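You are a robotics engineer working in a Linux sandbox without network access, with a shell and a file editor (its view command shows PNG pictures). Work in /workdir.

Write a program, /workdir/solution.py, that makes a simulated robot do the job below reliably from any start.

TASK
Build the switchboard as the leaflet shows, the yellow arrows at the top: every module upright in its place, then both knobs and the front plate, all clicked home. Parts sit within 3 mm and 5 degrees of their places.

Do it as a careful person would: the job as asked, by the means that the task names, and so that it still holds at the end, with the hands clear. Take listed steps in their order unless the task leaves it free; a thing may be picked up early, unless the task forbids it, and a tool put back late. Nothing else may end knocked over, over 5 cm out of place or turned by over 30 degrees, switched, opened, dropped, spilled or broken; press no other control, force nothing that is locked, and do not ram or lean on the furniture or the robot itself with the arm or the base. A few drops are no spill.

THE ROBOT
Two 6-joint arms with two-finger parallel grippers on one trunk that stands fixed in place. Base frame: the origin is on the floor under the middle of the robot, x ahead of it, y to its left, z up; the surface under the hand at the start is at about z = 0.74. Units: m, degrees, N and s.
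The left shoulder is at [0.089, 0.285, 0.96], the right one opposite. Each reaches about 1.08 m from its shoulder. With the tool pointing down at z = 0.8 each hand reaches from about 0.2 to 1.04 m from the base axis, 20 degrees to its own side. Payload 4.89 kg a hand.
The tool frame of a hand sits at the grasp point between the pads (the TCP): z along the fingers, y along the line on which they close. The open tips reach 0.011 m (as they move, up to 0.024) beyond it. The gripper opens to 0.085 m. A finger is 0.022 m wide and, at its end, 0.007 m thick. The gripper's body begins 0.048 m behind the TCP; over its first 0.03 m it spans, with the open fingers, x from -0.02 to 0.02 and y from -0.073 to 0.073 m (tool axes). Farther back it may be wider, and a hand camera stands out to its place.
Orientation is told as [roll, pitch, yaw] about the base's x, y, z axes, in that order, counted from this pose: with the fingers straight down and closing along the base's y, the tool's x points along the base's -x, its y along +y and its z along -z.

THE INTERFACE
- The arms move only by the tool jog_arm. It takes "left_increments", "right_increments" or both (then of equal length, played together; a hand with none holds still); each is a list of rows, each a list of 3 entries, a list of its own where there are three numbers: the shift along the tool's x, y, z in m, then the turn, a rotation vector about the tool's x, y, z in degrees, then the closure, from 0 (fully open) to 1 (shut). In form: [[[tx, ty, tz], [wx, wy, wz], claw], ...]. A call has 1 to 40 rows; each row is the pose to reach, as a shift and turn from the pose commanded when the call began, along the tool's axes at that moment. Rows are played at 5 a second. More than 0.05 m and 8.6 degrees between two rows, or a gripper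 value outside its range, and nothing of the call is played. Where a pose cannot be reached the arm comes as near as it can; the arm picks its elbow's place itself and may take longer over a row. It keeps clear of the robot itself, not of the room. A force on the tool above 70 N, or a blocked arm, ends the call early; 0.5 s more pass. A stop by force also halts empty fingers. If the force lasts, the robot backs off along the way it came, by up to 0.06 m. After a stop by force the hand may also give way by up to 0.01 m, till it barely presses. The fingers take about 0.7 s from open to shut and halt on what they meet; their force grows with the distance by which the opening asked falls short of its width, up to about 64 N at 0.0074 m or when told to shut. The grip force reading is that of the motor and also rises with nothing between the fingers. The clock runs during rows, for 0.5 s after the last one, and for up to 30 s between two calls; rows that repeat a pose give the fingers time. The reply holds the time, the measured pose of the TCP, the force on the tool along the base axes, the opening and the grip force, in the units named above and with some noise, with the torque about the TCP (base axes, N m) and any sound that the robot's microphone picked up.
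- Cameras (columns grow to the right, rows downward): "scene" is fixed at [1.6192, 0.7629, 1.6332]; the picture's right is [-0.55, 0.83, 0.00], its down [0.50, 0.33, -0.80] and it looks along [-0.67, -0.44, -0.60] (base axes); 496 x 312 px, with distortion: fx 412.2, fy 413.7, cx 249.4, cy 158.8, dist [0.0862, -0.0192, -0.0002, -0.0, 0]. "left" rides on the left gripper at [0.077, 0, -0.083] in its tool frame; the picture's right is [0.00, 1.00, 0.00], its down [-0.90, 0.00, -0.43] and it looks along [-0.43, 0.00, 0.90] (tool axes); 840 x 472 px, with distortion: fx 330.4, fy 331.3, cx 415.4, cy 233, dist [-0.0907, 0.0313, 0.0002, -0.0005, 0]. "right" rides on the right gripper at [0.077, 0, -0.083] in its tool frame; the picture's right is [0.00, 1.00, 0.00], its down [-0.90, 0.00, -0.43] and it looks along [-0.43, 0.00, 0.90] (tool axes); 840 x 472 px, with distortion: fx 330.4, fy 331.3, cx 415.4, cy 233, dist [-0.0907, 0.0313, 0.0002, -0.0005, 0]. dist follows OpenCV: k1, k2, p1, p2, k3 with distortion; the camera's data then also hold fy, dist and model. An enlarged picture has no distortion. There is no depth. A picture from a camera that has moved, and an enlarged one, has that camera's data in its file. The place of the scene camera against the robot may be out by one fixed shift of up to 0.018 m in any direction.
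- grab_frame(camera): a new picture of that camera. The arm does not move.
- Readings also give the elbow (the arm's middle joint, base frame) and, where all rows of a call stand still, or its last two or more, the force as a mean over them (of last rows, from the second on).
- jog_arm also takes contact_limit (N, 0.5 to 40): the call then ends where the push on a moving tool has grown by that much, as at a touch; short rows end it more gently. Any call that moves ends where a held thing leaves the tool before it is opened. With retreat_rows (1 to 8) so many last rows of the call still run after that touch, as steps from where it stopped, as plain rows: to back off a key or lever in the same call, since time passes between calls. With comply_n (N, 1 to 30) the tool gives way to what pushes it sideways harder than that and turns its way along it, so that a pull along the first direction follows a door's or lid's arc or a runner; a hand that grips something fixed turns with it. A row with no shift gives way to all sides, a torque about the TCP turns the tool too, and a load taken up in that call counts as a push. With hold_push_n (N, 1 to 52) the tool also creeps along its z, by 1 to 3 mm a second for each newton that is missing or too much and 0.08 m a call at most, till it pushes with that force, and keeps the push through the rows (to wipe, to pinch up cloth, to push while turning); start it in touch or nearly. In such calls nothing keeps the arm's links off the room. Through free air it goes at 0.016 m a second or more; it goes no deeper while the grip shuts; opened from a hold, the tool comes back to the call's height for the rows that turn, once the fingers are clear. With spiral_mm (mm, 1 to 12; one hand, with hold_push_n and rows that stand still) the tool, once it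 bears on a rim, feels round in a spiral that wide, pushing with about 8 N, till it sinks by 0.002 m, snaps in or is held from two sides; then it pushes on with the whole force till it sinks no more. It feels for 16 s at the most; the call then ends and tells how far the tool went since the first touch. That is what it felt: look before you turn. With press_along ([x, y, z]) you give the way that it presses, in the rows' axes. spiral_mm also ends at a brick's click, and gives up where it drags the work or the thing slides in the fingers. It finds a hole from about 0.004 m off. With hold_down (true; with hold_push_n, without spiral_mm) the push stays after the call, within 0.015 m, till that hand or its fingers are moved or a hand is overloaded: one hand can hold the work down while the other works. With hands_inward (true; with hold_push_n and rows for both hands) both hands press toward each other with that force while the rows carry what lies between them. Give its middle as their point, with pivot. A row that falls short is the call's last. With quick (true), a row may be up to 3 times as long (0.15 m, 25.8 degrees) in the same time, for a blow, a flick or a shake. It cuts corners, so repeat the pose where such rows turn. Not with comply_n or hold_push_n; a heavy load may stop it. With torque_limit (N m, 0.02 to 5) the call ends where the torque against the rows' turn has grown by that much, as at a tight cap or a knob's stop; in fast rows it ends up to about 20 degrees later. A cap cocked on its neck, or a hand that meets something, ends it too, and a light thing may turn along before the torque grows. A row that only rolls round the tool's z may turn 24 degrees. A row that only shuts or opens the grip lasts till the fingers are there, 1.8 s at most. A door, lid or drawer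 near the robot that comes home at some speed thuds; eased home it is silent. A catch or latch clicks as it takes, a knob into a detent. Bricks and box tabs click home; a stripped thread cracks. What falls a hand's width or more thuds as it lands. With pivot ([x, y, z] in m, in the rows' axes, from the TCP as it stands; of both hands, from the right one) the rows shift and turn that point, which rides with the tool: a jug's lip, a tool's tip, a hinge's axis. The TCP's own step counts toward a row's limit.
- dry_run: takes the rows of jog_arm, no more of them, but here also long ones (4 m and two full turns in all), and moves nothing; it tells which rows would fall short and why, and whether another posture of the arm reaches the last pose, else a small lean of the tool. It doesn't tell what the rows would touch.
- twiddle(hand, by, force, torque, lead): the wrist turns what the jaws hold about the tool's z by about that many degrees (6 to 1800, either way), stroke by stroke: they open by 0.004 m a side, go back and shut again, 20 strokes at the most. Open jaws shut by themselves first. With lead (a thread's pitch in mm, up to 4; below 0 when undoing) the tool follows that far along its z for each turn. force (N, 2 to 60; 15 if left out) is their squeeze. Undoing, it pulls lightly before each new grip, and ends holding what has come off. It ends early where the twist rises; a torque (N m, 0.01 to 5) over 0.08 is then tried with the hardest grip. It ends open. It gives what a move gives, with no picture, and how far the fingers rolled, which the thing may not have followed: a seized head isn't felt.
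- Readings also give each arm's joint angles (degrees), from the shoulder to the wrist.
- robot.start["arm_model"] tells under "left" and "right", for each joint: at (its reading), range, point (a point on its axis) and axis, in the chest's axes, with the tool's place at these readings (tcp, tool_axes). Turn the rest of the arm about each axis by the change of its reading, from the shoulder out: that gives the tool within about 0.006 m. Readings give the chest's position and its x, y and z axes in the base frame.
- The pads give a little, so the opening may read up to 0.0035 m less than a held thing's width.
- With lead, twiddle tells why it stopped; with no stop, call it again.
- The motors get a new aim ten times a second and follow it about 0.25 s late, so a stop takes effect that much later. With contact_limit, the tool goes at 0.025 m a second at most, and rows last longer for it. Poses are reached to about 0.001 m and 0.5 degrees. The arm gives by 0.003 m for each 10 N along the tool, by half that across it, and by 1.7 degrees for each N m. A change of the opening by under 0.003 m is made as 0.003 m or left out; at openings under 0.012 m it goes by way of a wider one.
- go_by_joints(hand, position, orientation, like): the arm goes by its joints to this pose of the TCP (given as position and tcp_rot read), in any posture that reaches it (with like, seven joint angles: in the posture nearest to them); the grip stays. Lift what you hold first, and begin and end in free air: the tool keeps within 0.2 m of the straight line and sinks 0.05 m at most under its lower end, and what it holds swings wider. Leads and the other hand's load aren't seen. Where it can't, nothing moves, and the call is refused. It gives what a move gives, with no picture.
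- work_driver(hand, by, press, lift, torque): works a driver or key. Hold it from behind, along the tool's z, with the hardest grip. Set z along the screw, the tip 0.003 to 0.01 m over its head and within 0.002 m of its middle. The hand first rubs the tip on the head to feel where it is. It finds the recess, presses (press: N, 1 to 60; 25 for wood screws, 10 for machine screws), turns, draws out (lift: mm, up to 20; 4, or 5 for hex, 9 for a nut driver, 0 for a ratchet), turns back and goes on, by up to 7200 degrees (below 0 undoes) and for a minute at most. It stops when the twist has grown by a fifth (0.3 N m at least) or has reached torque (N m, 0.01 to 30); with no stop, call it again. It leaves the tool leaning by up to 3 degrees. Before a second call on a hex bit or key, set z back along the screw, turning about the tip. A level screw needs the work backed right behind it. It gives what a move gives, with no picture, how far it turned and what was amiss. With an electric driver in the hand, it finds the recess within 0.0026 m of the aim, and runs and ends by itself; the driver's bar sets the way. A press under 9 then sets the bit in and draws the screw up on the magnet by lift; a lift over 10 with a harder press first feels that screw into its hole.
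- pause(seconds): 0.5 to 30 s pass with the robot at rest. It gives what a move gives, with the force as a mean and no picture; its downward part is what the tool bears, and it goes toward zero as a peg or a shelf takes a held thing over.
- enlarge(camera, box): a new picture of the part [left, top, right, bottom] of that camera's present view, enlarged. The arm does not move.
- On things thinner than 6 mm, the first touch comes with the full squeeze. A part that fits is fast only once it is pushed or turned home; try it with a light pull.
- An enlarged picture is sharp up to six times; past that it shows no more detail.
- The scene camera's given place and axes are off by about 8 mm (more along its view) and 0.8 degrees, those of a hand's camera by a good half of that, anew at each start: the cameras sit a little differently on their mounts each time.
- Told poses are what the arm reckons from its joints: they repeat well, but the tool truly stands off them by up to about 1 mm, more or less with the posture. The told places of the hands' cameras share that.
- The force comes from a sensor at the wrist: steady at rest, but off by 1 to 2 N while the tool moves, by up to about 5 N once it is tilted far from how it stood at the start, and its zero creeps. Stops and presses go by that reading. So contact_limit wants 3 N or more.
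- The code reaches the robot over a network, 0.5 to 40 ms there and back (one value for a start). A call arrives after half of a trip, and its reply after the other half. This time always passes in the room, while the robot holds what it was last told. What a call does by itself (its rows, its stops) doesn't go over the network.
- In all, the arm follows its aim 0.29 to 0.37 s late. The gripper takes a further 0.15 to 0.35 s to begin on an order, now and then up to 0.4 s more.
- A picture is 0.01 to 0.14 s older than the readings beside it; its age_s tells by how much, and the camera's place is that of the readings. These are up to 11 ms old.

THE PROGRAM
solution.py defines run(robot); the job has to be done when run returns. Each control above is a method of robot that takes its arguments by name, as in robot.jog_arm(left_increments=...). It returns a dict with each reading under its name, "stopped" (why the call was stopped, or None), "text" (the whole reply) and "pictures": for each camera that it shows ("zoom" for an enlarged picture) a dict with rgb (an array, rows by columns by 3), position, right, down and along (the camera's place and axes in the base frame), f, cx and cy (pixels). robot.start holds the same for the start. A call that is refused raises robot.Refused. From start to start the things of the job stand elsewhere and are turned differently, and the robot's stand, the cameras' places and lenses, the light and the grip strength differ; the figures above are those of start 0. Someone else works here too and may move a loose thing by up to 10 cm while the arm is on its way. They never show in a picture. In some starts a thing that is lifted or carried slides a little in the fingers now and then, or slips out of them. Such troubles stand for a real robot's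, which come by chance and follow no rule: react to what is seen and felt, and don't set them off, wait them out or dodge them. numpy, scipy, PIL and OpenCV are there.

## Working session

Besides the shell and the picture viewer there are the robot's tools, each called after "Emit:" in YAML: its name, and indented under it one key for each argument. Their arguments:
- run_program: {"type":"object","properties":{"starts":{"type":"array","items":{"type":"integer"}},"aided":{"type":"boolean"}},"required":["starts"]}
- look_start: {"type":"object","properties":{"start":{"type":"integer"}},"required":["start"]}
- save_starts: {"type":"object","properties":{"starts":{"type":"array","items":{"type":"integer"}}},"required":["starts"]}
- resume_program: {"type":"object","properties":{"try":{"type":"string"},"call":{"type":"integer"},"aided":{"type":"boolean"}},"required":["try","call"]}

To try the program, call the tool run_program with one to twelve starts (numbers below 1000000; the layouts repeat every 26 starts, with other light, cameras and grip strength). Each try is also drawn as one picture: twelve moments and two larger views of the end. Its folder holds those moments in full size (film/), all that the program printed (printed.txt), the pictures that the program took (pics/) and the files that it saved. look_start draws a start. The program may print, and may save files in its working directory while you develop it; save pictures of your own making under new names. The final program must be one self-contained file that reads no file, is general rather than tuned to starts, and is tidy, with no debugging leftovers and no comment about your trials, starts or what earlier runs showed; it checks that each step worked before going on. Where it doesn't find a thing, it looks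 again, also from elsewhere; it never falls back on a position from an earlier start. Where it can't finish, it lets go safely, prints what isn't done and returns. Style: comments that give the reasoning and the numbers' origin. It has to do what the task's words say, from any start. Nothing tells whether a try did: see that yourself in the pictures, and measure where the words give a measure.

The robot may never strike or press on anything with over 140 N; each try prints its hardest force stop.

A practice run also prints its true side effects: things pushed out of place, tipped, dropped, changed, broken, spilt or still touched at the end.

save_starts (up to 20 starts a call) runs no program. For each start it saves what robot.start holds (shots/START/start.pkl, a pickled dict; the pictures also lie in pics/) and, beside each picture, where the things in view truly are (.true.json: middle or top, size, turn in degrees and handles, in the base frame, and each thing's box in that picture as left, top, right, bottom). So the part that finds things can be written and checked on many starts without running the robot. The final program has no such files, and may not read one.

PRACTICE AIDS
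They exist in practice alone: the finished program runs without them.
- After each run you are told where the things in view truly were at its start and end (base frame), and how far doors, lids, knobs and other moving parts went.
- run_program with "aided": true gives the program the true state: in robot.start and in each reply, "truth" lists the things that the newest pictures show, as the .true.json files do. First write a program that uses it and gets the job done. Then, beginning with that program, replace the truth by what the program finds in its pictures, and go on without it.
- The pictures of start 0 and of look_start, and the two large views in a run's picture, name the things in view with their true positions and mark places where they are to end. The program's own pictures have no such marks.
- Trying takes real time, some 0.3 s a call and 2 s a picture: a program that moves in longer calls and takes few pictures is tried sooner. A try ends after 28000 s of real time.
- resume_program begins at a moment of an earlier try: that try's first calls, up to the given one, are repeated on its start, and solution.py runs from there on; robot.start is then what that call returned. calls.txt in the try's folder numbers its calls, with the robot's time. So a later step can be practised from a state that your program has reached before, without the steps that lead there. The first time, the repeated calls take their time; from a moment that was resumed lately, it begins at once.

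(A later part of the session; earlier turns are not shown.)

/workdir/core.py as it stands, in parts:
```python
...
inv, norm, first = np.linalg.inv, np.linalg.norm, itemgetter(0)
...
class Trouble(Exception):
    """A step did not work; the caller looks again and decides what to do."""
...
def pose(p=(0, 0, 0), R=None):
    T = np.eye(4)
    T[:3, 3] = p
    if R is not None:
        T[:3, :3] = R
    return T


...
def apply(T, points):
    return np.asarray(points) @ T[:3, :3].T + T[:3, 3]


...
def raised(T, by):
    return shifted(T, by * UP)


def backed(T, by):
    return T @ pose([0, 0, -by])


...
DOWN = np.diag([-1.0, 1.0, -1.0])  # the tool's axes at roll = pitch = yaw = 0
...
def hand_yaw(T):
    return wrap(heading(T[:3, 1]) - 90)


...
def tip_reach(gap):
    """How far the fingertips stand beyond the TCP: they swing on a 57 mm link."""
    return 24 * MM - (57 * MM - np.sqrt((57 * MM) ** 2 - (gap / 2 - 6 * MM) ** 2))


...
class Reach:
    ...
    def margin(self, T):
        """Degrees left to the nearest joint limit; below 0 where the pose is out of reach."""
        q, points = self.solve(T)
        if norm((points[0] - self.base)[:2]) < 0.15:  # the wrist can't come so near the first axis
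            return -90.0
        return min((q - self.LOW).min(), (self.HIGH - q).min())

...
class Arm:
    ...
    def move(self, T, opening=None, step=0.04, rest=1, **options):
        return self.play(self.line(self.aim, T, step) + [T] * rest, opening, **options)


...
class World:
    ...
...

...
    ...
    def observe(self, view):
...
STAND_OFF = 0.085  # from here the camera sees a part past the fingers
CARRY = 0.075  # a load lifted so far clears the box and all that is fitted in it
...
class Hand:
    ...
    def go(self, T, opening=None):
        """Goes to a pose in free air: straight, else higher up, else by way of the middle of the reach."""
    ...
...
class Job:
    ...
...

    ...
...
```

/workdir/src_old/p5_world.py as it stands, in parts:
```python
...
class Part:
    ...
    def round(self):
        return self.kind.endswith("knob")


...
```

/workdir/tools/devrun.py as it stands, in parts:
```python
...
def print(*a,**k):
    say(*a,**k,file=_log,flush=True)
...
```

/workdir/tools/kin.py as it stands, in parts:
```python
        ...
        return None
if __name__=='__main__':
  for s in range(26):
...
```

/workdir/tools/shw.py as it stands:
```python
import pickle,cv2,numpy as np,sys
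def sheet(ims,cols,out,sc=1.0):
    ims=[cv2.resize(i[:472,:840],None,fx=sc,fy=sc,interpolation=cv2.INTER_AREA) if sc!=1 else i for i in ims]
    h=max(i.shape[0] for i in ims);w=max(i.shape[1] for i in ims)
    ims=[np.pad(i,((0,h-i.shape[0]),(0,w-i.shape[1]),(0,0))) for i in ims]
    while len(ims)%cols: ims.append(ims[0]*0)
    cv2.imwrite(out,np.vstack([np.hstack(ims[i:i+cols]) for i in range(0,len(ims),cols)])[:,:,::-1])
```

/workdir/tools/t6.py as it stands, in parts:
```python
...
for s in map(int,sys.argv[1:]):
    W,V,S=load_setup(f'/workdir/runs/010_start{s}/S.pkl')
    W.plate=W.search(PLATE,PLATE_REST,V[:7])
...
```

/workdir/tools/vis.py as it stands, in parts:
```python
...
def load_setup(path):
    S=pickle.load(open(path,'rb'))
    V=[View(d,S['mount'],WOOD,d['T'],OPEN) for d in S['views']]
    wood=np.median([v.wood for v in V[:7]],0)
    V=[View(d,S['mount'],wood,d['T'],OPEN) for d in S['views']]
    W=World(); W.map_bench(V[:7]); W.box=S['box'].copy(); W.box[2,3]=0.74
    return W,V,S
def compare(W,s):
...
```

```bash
    def search(self, shape, rest, views, known):
        """Finds a large flat thing anywhere on the bench, by its colours first and then by its edges.

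        `rest` is its pose over the point of the bench that it stands on, `known` are things that it can't be.
        Returns the share of its edges that were seen, and its pose.
        """
        grounds = [np.where(view.outline(known), 0, ground) for view, ground in zip(views, commonness(views))]
        if shape is BOX:  # it is as grey as the floor, so over the bench all that isn't wood speaks for it
            grounds = [np.where(self.on_bench(view.on_plane(view.pixels(), self.bench)), view.ground, ground)
                       for view, ground in zip(views, grounds)]
        pick, pad = shape.order[:400], int(0.3 / CELL)

        @lru_cache(maxsize=None)
        def pictures(paint):
            return [colour_evidence(view, ..., np.array(paint), rest[2, 2], ground) * ~view.outline(view.hand, 4)
                    for view, ground in zip(views, grounds)]

        @lru_cache(maxsize=None)
        def layer(paint, height):
            return np.pad(sum(from_above(view, picture, self.bench + height)
                              for view, picture in zip(views, pictures(paint))), pad)

        points = apply(rest, shape.skin[pick])
        layers = [layer(tuple(paint), round(z / CELL) * CELL) for paint, z in zip(shape.paints[pick], points[:, 2])]
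        weights = shape.areas[pick] * np.where(shape.marked[pick], 2, 1) / MM ** 2
        near = cv2.dilate(self.top.astype(np.uint8), round_kernel(0.04 / CELL))
        tries = []
        for yaw in range(0, 360, 3):
            evidence = np.zeros(near.shape, np.float32)
            cells = (points @ turn("z", yaw).T / CELL).round().astype(int) + pad
            for (i, j, _), weight, values in zip(cells, weights, layers):
                cv2.scaleAdd(values[i:i + near.shape[0], j:j + near.shape[1]], weight, evidence, evidence)
            _, best, _, (j, i) = cv2.minMaxLoc(evidence, near)
            tries.append((best, pose([*GRID[i, j], self.bench], turn("z", yaw))))
        evidence, T = max(tries, key=first)
        T, share = fit(shape, T @ rest, views, reaches=(8, 5, 3))
        return share * (evidence > 0), T

    def find_box(self, views):
        share, T = self.search(BOX, np.eye(4), views, [])
        if share < 0.15:
            raise Trouble("the box isn't to be seen")
        self.box = T

    def find_leaflet(self, views):
        share, T = self.search(LEAFLET, LEAFLET_REST, views, [(BOX_ROOM, self.box)])
        if share < 0.15:
            raise Trouble("the leaflet isn't to be seen")
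        self.leaflet = T @ inv(LEAFLET_REST)

    def find_plate(self, views):
        """Seeks the plate on its battens, else on the bench, else on top of the modules."""
        self.loose = [part for part in self.loose if not part.flat]
        known, found = [(LEAFLET_ROOM, self.leaflet)], []
        for height in (BATTENS, 0, BOX_TOP + FACE - NECK):
            found.append(self.search(PLATE, pose(height * MM * UP), views, known + [(BOX_ROOM, self.box)] * (height < BOX_TOP)))
            print('plate', height, found[-1][0], found[-1][1][:3, 3])
            if found[-1][0] > 0.7:
                break
        share, T = max(found, key=first)
        if share > 0.3:
            self.loose.append(Part("front plate", T))
            if self.stand is None and T is found[0][1]:
                self.stand = raised(T, -BATTENS * MM)

    def follow_box(self, view, reaches=(4, 2.5, 1.5, 0.8, 0.6)):
        """Measures the box where it is thought to be: each push shifts it a little."""
        T, share = fit(Group(self.board()), self.box, [view], self.surroundings(), FLAT, reaches)
        print('box', round(share, 2), (T - self.box)[:2, 3] * 1e3, round(wrap(heading(T[:, 0]) - heading(self.box[:, 0])), 2))
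        if share > 0.55:
            self.box = T
        return share > 0.55

    def blobs(self, view):
        """Patches on the bench, wholly in view, that are neither wood nor a known thing; as places under them."""
        ground = view.on_plane(view.pixels(), self.bench + 15 * MM)
        per_mm = view.f * MM / norm(view.on_plane(view.size / 2, self.bench) - view.eye)
        known = view.outline(self.things() + [(BOX_ROOM, self.box)] + view.hand, int(4 * per_mm))
        strange = (view.woodiness < 0.01) & self.on_bench(ground) & ~known
        strange &= norm(ground[..., :2] - LEFT_SHOULDER, axis=2) < 1.15  # nothing farther off can be picked up
        strange = cv2.morphologyEx(strange.astype(np.uint8), cv2.MORPH_OPEN, round_kernel(2.5 * per_mm))
        strange = cv2.morphologyEx(strange, cv2.MORPH_CLOSE, round_kernel(3 * per_mm))
        count, labels = cv2.connectedComponents(strange)
        cut = np.concatenate([labels[0], labels[-1], labels[:, 0], labels[:, -1]])
        for k in np.setdiff1d(np.arange(1, count), cut):
            cells = np.unique(np.round(ground[labels == k][::3, :2] / CELL), axis=0)
            if 15 <= len(cells) < 1500:  # the smallest part covers 28 cells
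                yield np.column_stack([cells * CELL, np.full(len(cells), self.bench)])

    def in_plain_view(self, part, view, others):
        points = apply(part.T, part.shape.skin[part.shape.order[:60]])
        return view.framed(points, 3).all() and view.clear(points, others).mean() > 0.7

    def admit(self, part, view):
        """Adds a part that was seen well and that takes up no other thing's room."""
        others = self.things()
        if part and self.in_plain_view(part, view, others) and all(
                shape.depth(apply(inv(T), part.middle[None]))[0] > 6 * MM for shape, T in others + [(BOX_ROOM, self.box)]):
            self.loose.append(part)
            return True
        return False

    def observe(self, view):
        """Brings the list of small loose parts up to date with a picture."""
        for part in list(self.loose):
            others = self.things(without=part)
            if not part.flat and self.in_plain_view(part, view, others):
                judge(part, view, others, (4, 3, 2, 1.2, 0.8))
                if part.match < 0.6:
                    self.loose.remove(part)
        tried, more = [], True
        while more:  # parts that touch in the picture make one patch; they are found one after the other
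            more = False
            for places in self.blobs(view):
                if not any(np.array_equal(places, t) for t in tried):
                    tried.append(places)
                    more |= any(self.admit(recognise(view, places, self.things(), rests), view)
                                for rests in (USUAL_RESTS, ALL_RESTS))

    def confirm(self, part, view):
        """Makes out afresh, in a close picture, what lies where the part is thought to be. Returns it or None."""
        self.loose.remove(part)
        if part.flat:
            judge(part, view, self.things(), (6, 4, 2.5, 1.5, 0.8))
            print('plate seen', part.share, part.match)
            self.loose += [part] * int(part.share > 0.5)
            return part if part.share > 0.5 else None
        places = np.pad(GRID[:5, :5].reshape(-1, 2) - GRID[2, 2], [(0, 0), (0, 1)]) + [*part.middle[:2], self.bench]
        found = recognise(view, places, self.things(), ALL_RESTS)
        return found if self.admit(found, view) else None
E
rm src/p6_job.py
cat > src/p6_hand.py <<'E'


# ---------------------------------------------------------------- the hand

# Parts of the hand camera's picture: all above the fingers, and the same with what they hold.
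AHEAD, WITH_FINGERS = [160, 0, 670, 288], [135, 50, 695, 365]
SIGHT = turn("y", -12) @ UP  # the middle of AHEAD, in the tool's axes
EYE = np.array([0.077, 0, -0.083])
HOME = np.array([0.62, 0.32, 1.0])  # in the middle of the arm's reach
ARM_RADIUS = 0.065
STAND_OFF = 0.085  # from here the camera sees a part past the fingers
CARRY = 0.075  # a load lifted so far clears the box and all that is fitted in it
SQUEEZE = 6 * MM  # an opening so much under a part's width holds it with about 40 N
# How a part may sit off between the pads: freely in their plane, hardly at all across it.
IN_HAND = np.array([3 * MM, 0.5 * MM, 3 * MM, 0.01, 0.1, 0.02])


def with_tips_at(point, R, gap):
    """The hand's pose that has the lower edge of its fingertips at a point."""
    lean = R[2, 0] if abs(R[2, 0]) > 0.05 else 0
    return pose(point - R @ [-11 * MM * np.sign(lean), 0, tip_reach(gap)], R)


class Hand:
    """The left hand and its camera, moving clear of what is known to be on the bench."""

    def __init__(self, robot, world):
        self.robot, self.world, self.arm, self.reach = robot, world, Arm(robot, "left"), Reach(robot.start)
        self.mount, self.wood = np.eye(4), WOOD
        self.held = None  # a part, with its pose in the tool's frame

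    def look(self, box=AHEAD):
        picture = self.robot.enlarge(camera="left", box=box)["pictures"]["zoom"]
        return View(picture, self.mount, self.wood, self.arm.pose, self.arm.gap)

    def look_at_load(self):
        """Measures how the load sits in the fingers. Returns the picture, and whether that worked."""
        load, view = self.held, self.look(WITH_FINGERS)

        def measured(slide=(0, 0), tilt=0):
            guess = pose([slide[0] * MM, 0, slide[1] * MM]) @ pose(load.middle, turn("y", tilt)) @ pose(-load.middle)
            T, share = fit(load.shape, view.tool @ guess @ load.T, [view], (), IN_HAND, (4, 2.5, 1.5, 0.8, 0.5), view.tool[:3, :3])
            return share, T

        share, T = measured()
        if share < 0.8:  # it may have slid
            share, T = max([(share, T)] + [measured((x, z), tilt) for x in (-6, 0, 6) for z in (-4, 0, 4, 8)
                                           for tilt in (-12, 0, 12)], key=first)
        d = inv(view.tool) @ T @ inv(load.T)
        print('held', load.kind, round(share, 2), (apply(d, load.middle) - load.middle) * 1e3, Rotation.from_matrix(d[:3, :3]).as_rotvec(degrees=True))
        if share > 0.6:
            load.T = inv(view.tool) @ T
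        view.hand.append((load.shape, view.tool @ load.T))
        return view, share > 0.6

    def room(self, T, gap, things, load=None):
        """The least distance (up to 3 cm) of hand, load and wrist from the things; below 0 if out of reach."""
        if self.reach.margin(T) < 0:
            return -1.0
        points = hand_points(round(gap / MM))
        if load:
            points = np.vstack([points, apply(load.T, load.shape.rim[::3])])
        points, joints = apply(T, points), self.reach.solve(T)[1]
        least = min(0.03, joints[:, 2].min() - ARM_RADIUS - self.world.bench)
        least = min(least, 3 * (points[:, 2].min() - self.world.bench))  # the bench's height is well known
        for shape, place in things:
            corners = apply(place, shape.corners)
            near = points[((points > corners.min(0) - least) & (points < corners.max(0) + least)).all(1)]
            if len(near):
                least = min(least, shape.depth(apply(inv(place), near)).min())
            if corners[:, 2].max() > joints[:, 2].min() - ARM_RADIUS - least:
                least = min(least, shape.depth(apply(inv(place), joints)).min() - ARM_RADIUS)
        return least

    def go(self, T, opening=None):
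        """Goes to a pose in free air: straight, else higher up, else by way of the middle of the reach."""
        arm, things = self.arm, self.world.things()
        gap = max(arm.gap, opening or 0)
        need = min(0.012, *[max(0, self.room(end, gap, things, self.held) - MM) for end in (arm.aim, T)])
        for via in ([], [pose(HOME, arm.aim[:3, :3])], [pose(HOME, DOWN)]):
            for before, after in [(0, 0), (0.05, 0.05), (0.12, 0), (0, 0.12), (0.12, 0.12), (0.2, 0.2)]:
                stops = [arm.aim, raised(arm.aim, before), *via, raised(T, after), T]
                legs = [arm.line(a, b, spin=self.reach.spin_between(a, b)) for a, b in zip(stops, stops[1:])
                        if not np.allclose(a, b)]
                if all(self.room(P, gap, things, self.held) >= need for leg in legs for P in leg):
                    return self.check(arm.play([P for leg in legs for P in leg + leg[-1:]] + [T], opening))
        raise Trouble("no clear way for the hand")

    def check(self, stopped):
        if stopped:
            raise Trouble(stopped)

    def settle(self, T):
        """The arm comes to rest up to 1 mm and 0.5 degrees off, anew each time; so it tries until it is near."""
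        points = apply(self.held.T, self.held.shape.corners) * 0.8 if self.held else np.zeros((1, 3))
        for tries in range(8):
            self.check(self.arm.move(T))
            miss = abs(apply(self.arm.pose, points) - apply(T, points))[:, :2].max()
            if miss < (0.45 + 0.05 * tries) * MM:
                break
        print('settled', tries, round(miss * 1e3, 2))

    def viewpoints(self, target, distance, yaws=range(-180, 180, 30), pitches=(0, -15, 15, -30, -45)):
        """Clear poses that have the target in the middle of the picture, the nearest first."""
        things, found = self.world.things(), []
        for yaw in yaws:
            for pitch in pitches:
                R = hand_axes(yaw, pitch)
                T = pose(target - R @ (EYE + distance * SIGHT), R)
                if self.reach.margin(T) > 3:
                    found.append((abs(self.reach.spin_between(self.arm.aim, T)) + 4 * abs(pitch), T))
        for _, T in sorted(found, key=first):
            hidden = self.world.leaflet is not None and LEAFLET_ROOM.hides(
                *[apply(inv(self.world.leaflet), p) for p in (target[None], apply(T, EYE))])[0]
            if not hidden and self.room(T, self.arm.gap, things) > 0.02:
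                yield T

    def look_at(self, target, distance, **directions):
        """A picture of the target from the nearest viewpoint, or None where there is none."""
        for T in self.viewpoints(target, distance, **directions):
            self.go(T)
            return self.look()
        return None

    def over(self, point, gap, yaws):
        """The pose, least tilted and turned, that has the fingertips 6 mm over a point and room around them."""
        things = self.world.things()
        for pitch in (0, -10, 10, -20, 20, -30, 30, -40, 40):
            for yaw in sorted(yaws, key=lambda yaw: abs(wrap(yaw - hand_yaw(self.arm.aim)))):
                T = with_tips_at(point + 6 * MM * UP, hand_axes(yaw, pitch), gap)
                if all(self.room(raised(T, by), gap, things) > 2 * MM for by in (0, 0.05)):
                    return T
        raise Trouble("no room for the fingertips")

    def lowest(self):
        """The height of the fingertips' lower edge."""
        return apply(self.arm.pose, hand_points(round(self.arm.opening / MM)))[:, 2].min()

    def withdraw(self, T):
        """After a push the arm's aim lies deeper than the hand, so this goes on until the hand is there."""
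        for _ in range(3):
            self.check(self.arm.move(T))
            if norm(self.arm.pose[:3, 3] - T[:3, 3]) < 3 * MM:
                return
        raise Trouble("the hand doesn't come free")

    def holds(self):
        """Fingers that have reached the opening asked have nothing between them."""
        return self.arm.gap > self.arm.opening + 2 * MM

    def let_go(self, opening):
        for _ in range(3):
            self.arm.play([self.arm.aim], opening)
            if self.arm.gap > opening - 2.5 * MM:
                self.held = None
                return
        raise Trouble("the fingers don't open")

    def push_down(self, **options):
        """Presses with 50 N, more than the 45 N that a push fit may need."""
        self.arm.play([self.arm.aim] * 9, hold_push_n=50, press_along=(-self.arm.aim[2, :3]).tolist(), **options)

    def touch(self, way, limit=4):
        """Feels its way along a shift. Returns whether it met something."""
        stopped = self.arm.move(shifted(self.arm.aim, way), step=0.004, contact_limit=limit)
        if self.held and not self.holds():
            raise Trouble(f"the {self.held.kind} slipped out")
        return bool(stopped)
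E
cat > src/p7_job.py <<'E'


# ---------------------------------------------------------------- the job

# The leaflet's board, row by row from the yellow arrows down and from left to right.
ROWS = [["two-way switch", "light switch", "light switch", "light switch", "bell push", "two-way switch"],
        ["fan regulator", "light switch", "light switch", "dimmer"],
        ["five-pin insert", "power switch", "charger", "five-pin insert"]]
KNOBS = [("white knob", "fan regulator"), ("black knob", "dimmer")]
# Position, yaw and pitch of views that together cover what the left hand can reach of the bench.
SURVEY = [(0.50, 0.38, 1.12, 0, 10), (0.50, 0.06, 1.12, 0, 10), (0.70, 0.08, 1.12, 0, 0), (0.78, 0.12, 1.10, 0, -28),
          (0.80, 0.40, 1.10, 0, -25), (0.70, 0.40, 1.12, 0, 0), (0.72, 0.27, 1.10, -70, -35)]
TRIES = 6


def leaflet_steps():
    """Each part with the pose that it is to have in the box's frame, in the leaflet's order."""
    steps = []
    for y, row in zip((ROW_PITCH, 0, -ROW_PITCH), ROWS):
        x = -3 * PITCH
        for kind in row:
            width = PITCH * round(2 * SHAPES[kind].high[0] / MM / PITCH)
            steps.append(Part(kind, pose(np.array([x + width / 2, y, BOX_TOP - NECK + 1]) * MM)))
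            x += width
    dials = {step.kind: step.T for step in steps}
    steps += [Part(knob, raised(dials[dial], FACE * MM)) for knob, dial in KNOBS]
    return steps + [Part("front plate", pose(BOX_TOP * MM * UP))]


def either_way(pitches):
    return [sign * pitch for pitch in pitches for sign in ((-1, 1) if pitch else (1,))]


def grips(part, bench, pitches, near, crosswise=False):
    """Hand poses that close level on a part, each with the width held.

    A module is taken by the ends of its head (or crosswise), a knob by its rim, the plate by a divider.
    They come in the order of the pitches; of equal ones, that first which is turned least from `near`.
    """
    if part.flat:
        yield from plate_grips(part, pitches, crosswise)
        return
    head = apply(part.T, part.shape.middle if part.round else [0, 0, (NECK + FACE) / 2 * MM])
    all_round = [turn("z", a) @ X for a in range(0, 180, 15)]
    for axes in [all_round] if part.round else [[Y], [X]][:1 + crosswise]:
        ways = [(heading(part.T[:3, :3] @ axis) + side, np.ptp(part.shape.corners @ axis))
                for axis in axes for side in (-90, 90) if abs(part.T[2, :3] @ axis) < 0.15]
        for pitch in pitches:
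            for yaw, width in sorted(ways, key=lambda way: abs(wrap(way[0] - hand_yaw(near)))):
                R = hand_axes(yaw, pitch)
                tips = head + 2.5 * MM * R[:, 2]
                tips[2] = max(tips[2], bench + (2 + 11 * abs(R[2, 0])) * MM)  # the pad's lower corner clears the bench
                yield pose(tips - tip_reach(width) * R[:, 2], R), width


def plate_grips(part, pitches, rough):
    """To be fitted, the plate is held by its upper half, so that it meets the modules before the fingers do.

    Only to be moved, it is held deeper, and as near to its middle as the arm reaches.
    """
    for offset in either_way((0, 12, 24, 36, 48)) if rough else [0]:
        for pitch in pitches:
            for yaw in (0, 180, 176, 184) if rough else (0, 180):
                for y in (-ROW_PITCH / 2, ROW_PITCH / 2):
                    point = apply(part.T, np.array([offset, y, 1.5 if rough else 3.5]) * MM)
                    yield with_tips_at(point, part.T[:3, :3] @ hand_axes(yaw, pitch), DIVIDER * MM), DIVIDER * MM


class Job:
    def __init__(self, robot):
        self.robot, self.world = robot, World()
        self.hand = Hand(robot, self.world)
        self.arm = self.hand.arm
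        self.to_do = leaflet_steps()

    # ---- finding things

    def survey(self):
        views = []
        for *position, yaw, pitch in SURVEY:
            self.hand.go(pose(position, hand_axes(yaw, pitch)))
            views.append(self.hand.look())
        return views

    def take_stock(self, views):
        """Finds the leaflet, the plate and the small parts afresh. The last view is too flat for small things."""
        self.world.find_leaflet(views)
        if not any(part.flat for part in self.world.fitted):
            self.world.find_plate(views)
        for view in views[:-1]:
            self.world.observe(view)
        print('stock', [(p.kind, p.middle.round(3).tolist(), int(p.upright)) for p in self.world.loose], 'missing', self.missing())

    def missing(self):
        wanted = Counter(step.kind for step in self.to_do if step not in self.world.fitted)
        return wanted - Counter(part.kind for part in self.world.loose)

    def set_up(self):
        """Parks the right arm, finds the box, tunes the camera on it, and finds the parts."""
        world, hand, arm = self.world, self.hand, self.arm
        right = Arm(self.robot, "right")
        right.move(pose([*right.aim[:2, 3], 1.13], DOWN), rest=0)
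        right.move(pose([0.33, -0.48, 1.15], DOWN))
        arm.move(pose([*arm.aim[:2, 3], 1.12], DOWN))
        views = self.survey()
        hand.wood = np.median([view.wood for view in views], 0)
        world.map_bench(views)
        world.find_box(views)
        world.find_leaflet(views)
        top = apply(world.box, [0, 0, BOX_TOP * MM])
        close = [hand.look_at(top, 0.27, yaws=(yaw - 20, yaw, yaw + 20), pitches=pitches) for yaw, pitches in
                 [(-130, (-15, 0)), (-60, (0, -15)), (10, (-30, -15)), (80, (-20, 0)), (150, (0, -15))]]
        close = [view for view in close if view]
        world.box, _ = fit(BOX, world.box, close + views, world.surroundings(), FLAT + [0, 0, 2 * MM, 0, 0, 0],
                           (12, 9, 6, 4, 2.5, 1.5), mount=MOUNT_PLAY)
        T = hand.over(apply(world.box, np.array([0, ROW_PITCH / 2, BOX_TOP + 2]) * MM), 0, self.along_rows())
        hand.go(raised(T, 0.05), 0)
        hand.check(arm.move(T))
        if not hand.touch(-0.016 * UP):
            raise Trouble("the box isn't where it was seen")
        world.bench = world.box[2, 3] = hand.lowest() - BOX_TOP * MM
        hand.withdraw(raised(T, 0.06))
        world.box, share = fit(BOX, world.box, close + views, world.surroundings(), reaches=(2, 1.2, 0.8), mount=MOUNT_PLAY)
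        print('cal', len(close), round(share, 2), world.bench)
        if share < 0.6 or len(close) < 3:
            raise Trouble("the pictures of the box don't agree")
        hand.mount = inv(close[0].told) @ close[0].camera
        world.box = max([world.box, spun(world.box, 180)], key=lambda T: sum(likeness(BOX, T, view)[0] for view in close))
        self.take_stock(views)

    def along_rows(self):
        """The hand's yaws at which its jaws close across the box's rows."""
        return [heading(self.world.box[:, 0]) + a for a in (0, 180)]

    def look_at_box(self):
        view = self.hand.look_at(apply(self.world.box, [0, 0, BOX_TOP * MM]), 0.27)
        return view and self.world.follow_box(view, (6, 4, 2.5, 1.5, 0.8))

    # ---- taking and putting down

    def can_take(self, part, T, width):
        """The opening with which the hand can come to a grip along its own axis, or None."""
        things = self.world.things(without=part)
        for opening in (width + 12 * MM, width + 7 * MM):
            if all(self.hand.room(backed(T, by), opening, things) > 2.5 * MM + by / 10 for by in (0, 0.02, 0.045, STAND_OFF)):
                return opening
        return None

    def take(self, part, choose):
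        """Picks a part up. `choose` gives a grip for it (pose, width, opening, more) or None; `more` is returned."""
        world, hand, arm, looked = self.world, self.hand, self.arm, False
        for _ in range(4):
            grip = choose(part)
            if grip is None:
                raise Trouble(f"no way to take the {part.kind}")
            T, width, opening, more = grip
            before = backed(T, STAND_OFF)
            if looked and norm(before[:3, 3] - arm.aim[:3, 3]) < 0.025 and angle_between(before, arm.aim) < 16:
                break
            hand.go(before, opening)
            view, kind, looked = hand.look(), part.kind, True
            part = world.confirm(part, view)
            world.observe(view)
            if part is None or part.kind != kind:
                raise Trouble(f"the {kind} isn't where it was")
        else:
            raise Trouble(f"no steady view of the {part.kind}")
        hand.check(arm.move(backed(T, 0.035), opening))
        if arm.move(T, step=0.005, contact_limit=5):
            hand.withdraw(before)
            raise Trouble(f"the fingers met something on the way to the {part.kind}")
        arm.play([T], 0 if part.flat else width - SQUEEZE)  # the plate is long, and its weight pries at the grip
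        if abs(arm.gap - width + 1.5 * MM) > 3 * MM:
            hand.let_go(opening)
            hand.withdraw(before)
            raise Trouble(f"the fingers didn't close on the {part.kind}")
        print('took', part.kind, part.middle, arm.gap, arm.squeeze, (inv(T) @ arm.pose)[:3, 3])
        world.loose.remove(part)
        part.T = inv(arm.pose) @ part.T
        if not part.flat:
            part.T[1, 3] -= part.middle[1]  # the jaws have centred it
        hand.held = part
        hand.check(arm.move(raised(arm.aim, CARRY), rest=0))
        return more

    def grip_for_seat(self, part, step):
        """A nearly upright grip with which the hand also has room at the part's seat, and that seat."""
        if not part.upright:
            return None
        world, things = self.world, self.world.things(without=part)
        spins = range(0, 360, 30) if part.round else (0, 180) if part.flat else [0]
        heights = (0.012 if part.flat else 0.003, 0.04, CARRY)
        for T, width in grips(part, world.bench, either_way((0, 10, 20)), self.arm.aim):
            opening = self.can_take(part, T, width)
            ends = [(world.box @ spun(step.T, spin) @ inv(part.T) @ T, spin) for spin in spins if opening]
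            for there, spin in sorted(ends, key=lambda end: abs(self.hand.reach.spin_between(T, end[0]))):
                if all(self.hand.room(raised(there, by), width + 7 * MM, things) > (2 * MM if by > heights[0] or not part.flat else 0) for by in heights):
                    return T, width, opening, spun(step.T, spin)
        return None

    def free_places(self, part, near):
        """Places within easy reach, the nearest first, whose surroundings leave the part some room."""
        world, half = self.world, min(part.shape.high[:2]) + 0.03
        places = np.vstack([near[:2], GRID[::8, ::8].reshape(-1, 2)])
        places = np.column_stack([places, np.full(len(places), world.bench + 0.01)])
        out = norm(places[:, :2] - LEFT_SHOULDER, axis=1)
        places = places[world.on_bench(places, half) & (out > 0.3) & (out < 0.75)]
        for shape, T in world.things(without=part) + [(BOX_ROOM, world.box)]:
            places = places[shape.depth(apply(inv(T), places)) > half]
        return sorted(places - 0.01 * UP, key=lambda place: norm(place - near))

    def can_leave(self, part, S, T, width):
        """Whether the part has room in the pose S on the bench, and the hand, at T, room to come and go."""
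        things, rim = self.world.things(without=part), apply(S, part.shape.rim[::4])
        return (all(self.hand.room(P, width + 12 * MM, things) > 4 * MM
                    for P in (T, raised(T, CARRY), backed(T, 0.04), backed(T, STAND_OFF)))
                and all(shape.depth(apply(inv(place), rim)).min() > 0.02 for shape, place in things)
                and self.world.on_bench(rim, 0.02).all())

    def grip_to_ready(self, part, step):
        """A grip, with a pose on the bench for the part, that brings it nearer to standing ready for its seat.

        A lying part is taken with the hand tilted one way and set down with it tilted the other way;
        one that is upside down is laid on its side first.
        """
        world = self.world
        places, lying = self.free_places(part, part.middle), abs(part.T[2, 2]) < 0.5
        for sides in (["foot"], ["side", "end"])[:2 - part.flat]:
            turned = part.upright != (sides == ["foot"]) and not (lying and sides != ["foot"])
            pitches = (-42, 36, -34, 44, -50, 28, -25, 52, 20, -58, -16, 12) if turned else either_way((0, 15, 30, 40, 50))
            for T, width in grips(part, world.bench, pitches, self.arm.aim, crosswise=True):
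                held = inv(T) @ part.T
                rests = [spun(rested(part.kind, side, 0, np.zeros(3)), a) for side in sides for a in (0, 180)]
                rests = [S for S in rests if abs((S @ inv(held))[2, 1]) < 0.06 and (S @ inv(held))[2, 2] < -0.3]
                opening = rests and self.can_take(part, T, width)
                for place in places[:40] if opening else ():
                    ends = [pose(place, turn("z", yaw)) @ rests[0] for yaw in range(0, 360, 30)]
                    for S in sorted(ends, key=lambda S: abs(self.hand.reach.spin_between(T, S @ inv(held)))):
                        if S[2, 2] < 0.97 and S[:2, 2] @ (place[:2] - LEFT_SHOULDER) > 0:
                            continue  # a lying part is to face the arm, which then reaches it easily
                        if self.can_leave(part, S, S @ inv(held), width):
                            now, part.T = part.T, S
                            ready = not part.upright or self.grip_for_seat(part, step)
                            part.T = now
                            if ready:
                                return T, width, opening, S
        return None

    def put_down(self, S, slack=6 * MM):
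        """Sets the load on the bench in the pose S; `slack` is how much sooner than thought it may touch."""
        hand, arm, load = self.hand, self.arm, self.hand.held
        hand.go(raised(S @ inv(load.T), CARRY))
        hand.look_at_load()
        T = S @ inv(load.T)
        hand.check(arm.move(raised(T, 0.045), rest=0))
        hand.touch(-0.05 * UP)
        print('put', (arm.pose[2, 3] - T[2, 3]) * 1e3)
        if arm.pose[2, 3] > T[2, 3] + slack:
            raise Trouble(f"something is in the way of the {load.kind}")
        hand.let_go(arm.gap + 12 * MM)
        load.T = S
        self.world.loose.append(load)
        hand.withdraw(backed(arm.aim, STAND_OFF))

    def set_aside(self):
        """Puts the load down as it hangs, on the side away from the box, which may have been moved."""
        load, now = self.hand.held, self.arm.pose @ self.hand.held.T
        under = np.array([*apply(now, load.shape.middle)[:2], apply(now, load.shape.corners)[:, 2].min()])
        for place in self.free_places(load, HOME - [0.12, 0.1, 0]):
            for yaw in either_way((0, 60, 120, 180)):
                S = pose(place, turn("z", yaw)) @ shifted(now, -under)
                if self.can_leave(load, S, S @ inv(load.T), self.arm.gap):
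                    return self.put_down(S, 0.025)
        raise Trouble(f"no place to put the {load.kind}")

    def fetch(self, step):
        """Takes a part for the step, first standing it up or moving it if need be. Returns its seat."""
        for _ in range(4):
            parts = sorted((part for part in self.world.loose if part.kind == step.kind), key=lambda part: -part.T[2, 2])
            if not parts:
                raise Trouble(f"no {step.kind} is to be seen")
            for part in parts:
                if self.grip_for_seat(part, step):
                    return self.take(part, lambda part: self.grip_for_seat(part, step))
            part = next((part for part in parts if self.grip_to_ready(part, step)), parts[0])
            self.put_down(self.take(part, lambda part: self.grip_to_ready(part, step)))
        raise Trouble(f"the {step.kind} won't stand ready")

    # ---- fitting

    def lower_onto(self, seat, height):
        """Measures load and board in one picture, `height` over the seat, and lowers the load until it touches.

        Returns the hand's pose for the seat.
        """
        world, hand, load = self.world, self.hand, self.hand.held
        for by in (height + 0.015, height):
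            hand.go(raised(world.box @ seat @ inv(load.T), by + 0.015 * (by > height and load.flat)))
            view, seen = hand.look_at_load()
            if not seen:
                raise Trouble(f"the {load.kind} doesn't sit as it was taken")
            if not world.follow_box(view):
                raise Trouble("the box isn't where it was")
        T = world.box @ seat @ inv(load.T)
        hand.settle(raised(T, height - 0.004))
        hand.touch(-height * UP, 5)
        print('proud', (self.arm.pose[2, 3] - T[2, 3]) * 1e3)
        return T

    def insert(self, step):
        """Brings a module into its slot or a knob onto its shaft, and pushes it with the hardest grip."""
        hand, arm = self.hand, self.arm
        seat = self.fetch(step)
        height, entered = (0.02, 9 * MM) if step.round else (0.038, 12 * MM)
        for _ in range(3):
            T = self.lower_onto(seat, height)
            if arm.pose[2, 3] < T[2, 3] + entered:
                break
            hand.withdraw(raised(T, height + 0.015))
        else:
            raise Trouble(f"the {step.kind} doesn't go in")
        arm.play([arm.aim], 0)
        hand.push_down()
        print('pushed', (arm.pose[2, 3] - T[2, 3]) * 1e3)
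        hand.let_go(arm.gap + 7 * MM)
        self.world.fitted.append(step)
        hand.withdraw(raised(T, 0.05))

    def press(self, point, gap):
        """Presses with the fingertips on a point given in the box's frame."""
        hand = self.hand
        if not self.look_at_box():
            raise Trouble("the box isn't where it was")
        T = hand.over(apply(self.world.box, point), gap, self.along_rows())
        hand.go(raised(T, 0.04), gap)
        hand.settle(T)
        hand.touch(-0.012 * UP)
        print('press at', (hand.lowest() - self.world.bench - point[2]) * 1e3)
        hand.push_down()
        print('pressed', (hand.lowest() - self.world.bench - point[2]) * 1e3)
        hand.withdraw(raised(T, 0.04))

    def lay_plate(self, step):
        hand, arm = self.hand, self.arm
        T = self.lower_onto(self.fetch(step), 0.02)
        hand.let_go(arm.gap + 7 * MM)
        self.world.fitted.append(step)
        hand.withdraw(raised(T, 0.06))

    def do(self, step):
        if step not in self.world.fitted:
            self.clicks = self.arm.clicks
            self.lay_plate(step) if step.flat else self.insert(step)
        if step.flat:
            spots = [([x * MM, y * ROW_PITCH / 2 * MM, PLATE_THICK * MM], 0) for x in (0, -50, 50) for y in (-1, 1)]
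        elif step.round:
            spots = [([0, 0, KNOB_HEIGHT * MM], 0)]
        else:
            spots = [([0, 0, FACE * MM], (LENGTH - 5) * MM)]  # on the head's two ends, clear of rocker and shaft
        for point, gap in spots:
            if self.arm.clicks == self.clicks:
                self.press(apply(step.T, point), gap)
        if self.arm.clicks == self.clicks:
            raise Trouble(f"the {step.kind} doesn't click home")

    # ---- mishaps

    def recover(self, thorough):
        """Frees the hand, and looks at what has changed: nearby first, then, if need be, everywhere."""
        world, hand, arm = self.world, self.hand, self.arm
        arm.play([arm.aim])
        if not hand.holds():
            hand.held = None
        spot = np.array([*arm.pose[:2, 3], world.bench])
        hand.withdraw(raised(arm.aim, np.clip(world.bench + 0.14 - arm.aim[2, 3], 0, CARRY)))
        if hand.held:
            self.set_aside()
        if world.box is None or not self.ready:
            return
        view = hand.look_at(spot, 0.33)
        box_seen = self.look_at_box()
        if view and box_seen:
            world.observe(view)
        print('recover', box_seen, self.missing())
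        if thorough or self.missing() or not box_seen:
            views = self.survey()
            if not box_seen:
                world.find_box(views)
                if not self.look_at_box():
                    raise Trouble("the box isn't to be seen well")
            self.take_stock(views)

    def persist(self, action, *arguments):
        for attempt in range(TRIES):
            try:
                if attempt:
                    self.recover(thorough=attempt in (2, 4))
                return action(*arguments)
            except Trouble as trouble:
                print(f"Trouble: {trouble}")
        raise Trouble("too many tries")

    def build(self):
        self.ready = False
        self.persist(self.set_up)
        self.ready = True
        self.finish()

    def finish(self):
        while self.to_do:
            print('==', self.to_do[0].kind)
            self.persist(self.do, self.to_do[0])
            self.to_do.pop(0)
            self.note()

    def note(self):
        pass


def run(robot):
    job = Job(robot)
    try:
        job.build()
        print("The switchboard is built.")
    except Trouble:
        print("Not done:", ", ".join(step.kind for step in job.to_do))
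    job.hand.go(pose(HOME, DOWN))
E
sed -i '1i from collections import Counter' src/p1_base.py
cat > tools/devrun.py <<'E'


import pickle, base64, time, traceback
np.set_printoptions(precision=4,suppress=True,linewidth=200)
def draw(view,things,name):
    im=view.rgb.copy()
    for shape,T in things:
        P=apply(T,shape.rim); s=view.clear(P,things)
        for u,v in view.project(P[s]): cv2.circle(im,(int(round(u*16)),int(round(v*16))),16,(0,255,0),-1,cv2.LINE_AA,4)
    cv2.imwrite(name,im[...,::-1])
def freeze(J,name):
    w=J.world; P=lambda ps:[(p.kind,p.T) for p in ps]
    pickle.dump(dict(bench=w.bench,top=np.packbits(w.top),box=w.box,stand=w.stand,leaflet=w.leaflet,loose=P(w.loose),fitted=P(w.fitted),to_do=P(J.to_do),
        mount=J.hand.mount,wood=J.hand.wood,held=P([J.hand.held]) if J.hand.held else None,opening=J.arm.opening,reach=vars(J.hand.reach),time=J.arm.reply['time_s']),open(name,'wb'))
def thaw(robot,S):
    Reach.__init__=lambda s,start: vars(s).update(S['reach'])
    J=Job(robot); w=J.world; P=lambda ps:[Part(*p) for p in ps]
    w.bench,w.box,w.stand,w.leaflet=S['bench'],S['box'],S['stand'],S['leaflet']
    w.top=np.unpackbits(S['top'])[:w.top.size].reshape(w.top.shape)>0
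    steps=leaflet_steps(); n=len(S['fitted']); m=len(S['to_do'])
    w.loose,w.fitted,J.to_do=P(S['loose']),steps[:n],steps[len(steps)-m:]
    J.hand.mount,J.hand.wood,J.arm.opening=S['mount'],S['wood'],S['opening']
    J.hand.held=P(S['held'])[0] if S['held'] else None
    J.ready=True
    return J
_log=open('log.txt','w')
say=print
def print(*a,**k):
    say(*a,**k,file=_log,flush=True)
class Logged:
    def __init__(s,r,n=0): s.r=r; s.start=r.start; s.n=n
    def enlarge(s,**k):
        s.n+=1; print(f'  #{s.n} look'); return s.r.enlarge(**k)
    def jog_arm(s,**k):
        s.n+=1; a=s.r.jog_arm(**k); rows=k.get('left_increments') or []
        t=[l[:160] for l in a['text'].split('\n') if not l.startswith(('left','right','chest','time'))]
        print(f'  #{s.n}',a['time_s'],len(rows),np.round(rows[-1][0],4) if rows else '',{x:y for x,y in k.items() if 'incre' not in x and x!='press_along'} or '',a['left_position'],a['left_tcp_rot'],'F',a['left_contact_force'],a['left_wrist_torque'],a['left_finger_gap'],a['left_grip_force'],*t)
        return a
Job.note=lambda J: freeze(J,f's{17-len(J.to_do)}_{J.robot.n}.pkl')
_run=run
def run(robot):
    try: _run(Logged(robot))
    except Exception:
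        print(traceback.format_exc()); raise
E
tools/build.sh tools/devrun.py; python3 -c "import core"
```

```text
(no output)
```

```bash
cd /workdir && cat > tools/mock.py <<'E'
"""planner test without vision: a kinematic stand-in for the robot"""
from vis import *
import core,time
np.set_printoptions(precision=3,suppress=True,linewidth=200)
START=pickle.load(open('/workdir/shots/0/start.pkl','rb'))
class Fake:
    start=START
def desc(T):
    return f"[{T[0,3]:.3f} {T[1,3]:.3f} {T[2,3]:.3f} yaw {hand_yaw(T):.0f} pitch {np.degrees(np.arcsin(T[2,0])):.0f}]"
def mock(W,verbose=True):
    J=Job(Fake()); J.world=W; J.hand.world=W; A=J.arm; H=J.hand
    A.aim=A.pose=pose(HOME,DOWN); A.rows=0
    def play(poses,opening=None,**o):
        if opening is not None: A.opening=A.gap=opening
        A.rows+=len(poses)
        worst=min(H.reach.margin(P) for P in poses)
        if worst<-2: print('   OUT OF REACH',round(worst,1),desc(poses[-1]))
        A.aim=A.pose=poses[-1]
    A.play=play
    def take(part,choose):
        g=choose(part)
        if g is None: raise Trouble('no way to take '+part.kind+str(part.middle))
        T,width,opening,more=g
        H.go(backed(T,STAND_OFF),opening); A.move(T); A.gap=width
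        if verbose>1 or part.flat or part.round: print('   take',part.kind,part.middle,desc(T),'margin',round(H.reach.margin(T)),('off',apply(inv(part.T),with_tips(T,width)).round(3)) if part.flat else '')
        W.loose.remove(part); part.T=inv(T)@part.T; H.held=part; A.move(raised(T,CARRY)); return more
    def with_tips(T,w): return apply(T,[0,0,tip_reach(w)])
    def put_down(S,slack=0):
        load=H.held; T=S@inv(load.T); H.go(raised(T,CARRY)); A.move(T); H.held=None; load.T=S; W.loose.append(load); A.move(backed(T,STAND_OFF))
        if verbose>1 or load.flat or load.round: print('   put',load.middle,desc(T))
    J.take,J.put_down=take,put_down
    for step in list(J.to_do):
        t=time.time()
        try:
            seat=J.fetch(step); load=H.held; T=W.box@seat@inv(load.T)
            H.go(raised(T,0.053)); A.move(raised(T,0.01)); H.held=None; W.fitted.append(step); A.move(raised(T,0.05))
            if verbose>1 or abs(T[2,0])>0.1 or step.flat: print('   seat',step.kind,desc(T))
            P=H.over(apply(W.box@step.T,[0,0.033,0.008] if step.flat else [0,0,0.016] if step.round else [0,0,0.032]),0 if step.flat or step.round else 0.0396,J.along_rows())
            if abs(P[2,0])>0.1: print('   press',step.kind,desc(P))
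        except Trouble as e:
            print('   TROUBLE',step.kind,e); H.held=None; A.aim=A.pose=pose(HOME,DOWN)
            if step not in W.fitted: W.fitted.append(step)
        if time.time()-t>3: print('   slow',step.kind,round(time.time()-t,1))
    print('   rows',A.rows)
if __name__=='__main__':
  for s in map(int,sys.argv[1:]):
    W,V,S=load_setup(f'/workdir/runs/010_start{s}/S.pkl')
    print('start',s)
    W.find_leaflet(V[:7]); W.find_plate(V[:7])
    for v in V[:6]: W.observe(v)
    compare(W,s)
    pickle.dump((W.top,W.box,W.stand,W.leaflet,[(p.kind,p.T) for p in W.loose]),open(f'/workdir/data/W{s}.pkl','wb'))
    mock(W)
E
python3 tools/mock.py 0 8 11 17 2>&1 | cut -c1-220
```

```text
start 0
plate 23.0 0.8278588807785888 [1.086 0.131 0.763]
  extra front plate [1.086 0.131 0.767] 0.0 0.0
  extra black knob [1.096 0.276 0.748] 1.76 0.81
   TROUBLE bell push the bell push won't stand ready
   take white knob [1.024 0.297 0.748] [1.016 0.297 0.768 yaw 0 pitch -20] margin 23 
   seat white knob [0.901 0.237 0.825 yaw -0 pitch -20]
   take black knob [1.096 0.276 0.748] [1.084 0.283 0.767 yaw -30 pitch -40] margin 10 
   put [0.804 0.062 0.748] [0.790 0.062 0.767 yaw 0 pitch -40]
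   take black knob [0.804 0.062 0.748] [0.804 0.062 0.769 yaw 0 pitch 0] margin 42 
   take front plate [1.086 0.131 0.767] [1.067 0.164 0.790 yaw 0 pitch -40] margin 9 ('off', array([ 0.004, -0.033,  0.009]))
   put [0.612 0.062 0.744] [0.593 0.095 0.767 yaw 0 pitch -40]
   take front plate [0.612 0.062 0.744] [0.612 0.095 0.767 yaw -180 pitch 0] margin 11 ('off', array([ 0.   , -0.033,  0.003]))
   seat front plate [0.863 0.204 0.813 yaw -0 pitch 0]
   rows 915
start 8
plate 23.0 0.6376716808371484 [1.083 0.182 0.763]
plate 0 0.35592105263157897 [1.108 0.169 0.74 ]
plate 56.0 0.3333333333333333 [1.438 0.492 0.796]
   BAD light switch light switch [0.531 0.351 0.758] [-2.   1.7 -0.5] 4.8 0 1.65 0.58
  extra front plate [1.083 0.182 0.767] 0.0 0.0
  extra white knob [ 0.379 -0.271  0.754] 1.56 0.38
  extra black knob [1.113 0.385 0.752] 0.75 0.66
   TROUBLE bell push the bell push won't stand ready
   take white knob [0.997 0.379 0.748] [0.993 0.379 0.769 yaw 0 pitch -10] margin 21 
   seat white knob [0.881 0.181 0.826 yaw 6 pitch -10]
   take black knob [1.113 0.385 0.752] [1.100 0.388 0.768 yaw -15 pitch -40] margin 9 
   put [0.836 0.35  0.752] [0.841 0.363 0.768 yaw -111 pitch -40]
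   take black knob [0.836 0.35  0.752] [0.836 0.350 0.773 yaw -111 pitch 0] margin 48 
   put [0.836 0.35  0.752] [0.836 0.350 0.773 yaw -111 pitch -0]
   take black knob [0.836 0.35  0.752] [0.836 0.350 0.773 yaw -111 pitch 0] margin 48 
   put [0.836 0.35  0.752] [0.836 0.350 0.773 yaw -111 pitch -0]
   take black knob [0.836 0.35  0.752] [0.836 0.350 0.773 yaw -111 pitch 0] margin 48 
   put [0.836 0.35  0.752] [0.836 0.350 0.773 yaw -111 pitch -0]
   TROUBLE black knob the black knob won't stand ready
   slow black knob 8.4
   take front plate [1.083 0.182 0.767] [1.076 0.215 0.790 yaw 1 pitch -40] margin 11 ('off', array([-0.008, -0.033,  0.009]))
   put [0.548 0.126 0.744] [0.558 0.158 0.767 yaw -30 pitch -40]
   take front plate [0.548 0.126 0.744] [0.565 0.155 0.767 yaw 150 pitch 0] margin 9 ('off', array([ 0.   , -0.033,  0.003]))
   seat front plate [0.843 0.144 0.813 yaw 6 pitch 0]
   rows 1112
start 11
plate 23.0 0.8110552763819096 [1.028 0.506 0.763]
  extra front plate [1.028 0.506 0.767] 0.0 0.0
  extra black knob [0.965 0.645 0.748] 1.94 0.81
   take white knob [0.851 0.565 0.748] [0.851 0.565 0.769 yaw 135 pitch 0] margin 45 
   take black knob [0.965 0.645 0.748] [0.961 0.646 0.769 yaw -15 pitch -10] margin 21 
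   seat black knob [0.872 0.300 0.826 yaw -4 pitch -10]
   take front plate [1.028 0.506 0.767] [1.007 0.531 0.793 yaw 45 pitch -20] margin 20 ('off', array([-0.01 , -0.033,  0.007]))
   seat front plate [0.820 0.314 0.816 yaw 131 pitch -20]
   rows 933
start 17
plate 23.0 0.6172106824925816 [1.029 0.507 0.763]
plate 0 0.2530922930542341 [1.051 0.518 0.74 ]
plate 56.0 0.2890946502057613 [0.994 0.489 0.796]
   low two-way switch two-way switch [0.624 0.165 0.758] [ 0.6 -3.1 -0.5] -0.3 0 0.73 0.55
   BAD light switch light switch [0.619 0.08  0.758] [ 4.5 -0.3 -0.5] 0.7 0 1.42 0.45
   BAD charger charger [0.707 0.179 0.75 ] [ 1.2 -0.4  0.3] 4.8 84 1.26 0.58
  extra front plate [1.029 0.507 0.767] 0.0 0.0
  extra black knob [0.974 0.662 0.748] 1.71 0.83
   take white knob [0.822 0.558 0.748] [0.822 0.558 0.769 yaw -135 pitch 0] margin 18 
   take black knob [0.974 0.662 0.748] [0.971 0.663 0.769 yaw -30 pitch -10] margin 8 
   seat black knob [0.900 0.359 0.826 yaw -42 pitch -10]
   take front plate [1.029 0.507 0.767] [1.007 0.532 0.793 yaw 46 pitch -20] margin 20 ('off', array([-0.01 , -0.033,  0.007]))
   seat front plate [0.849 0.347 0.816 yaw 48 pitch -20]
   rows 901
```

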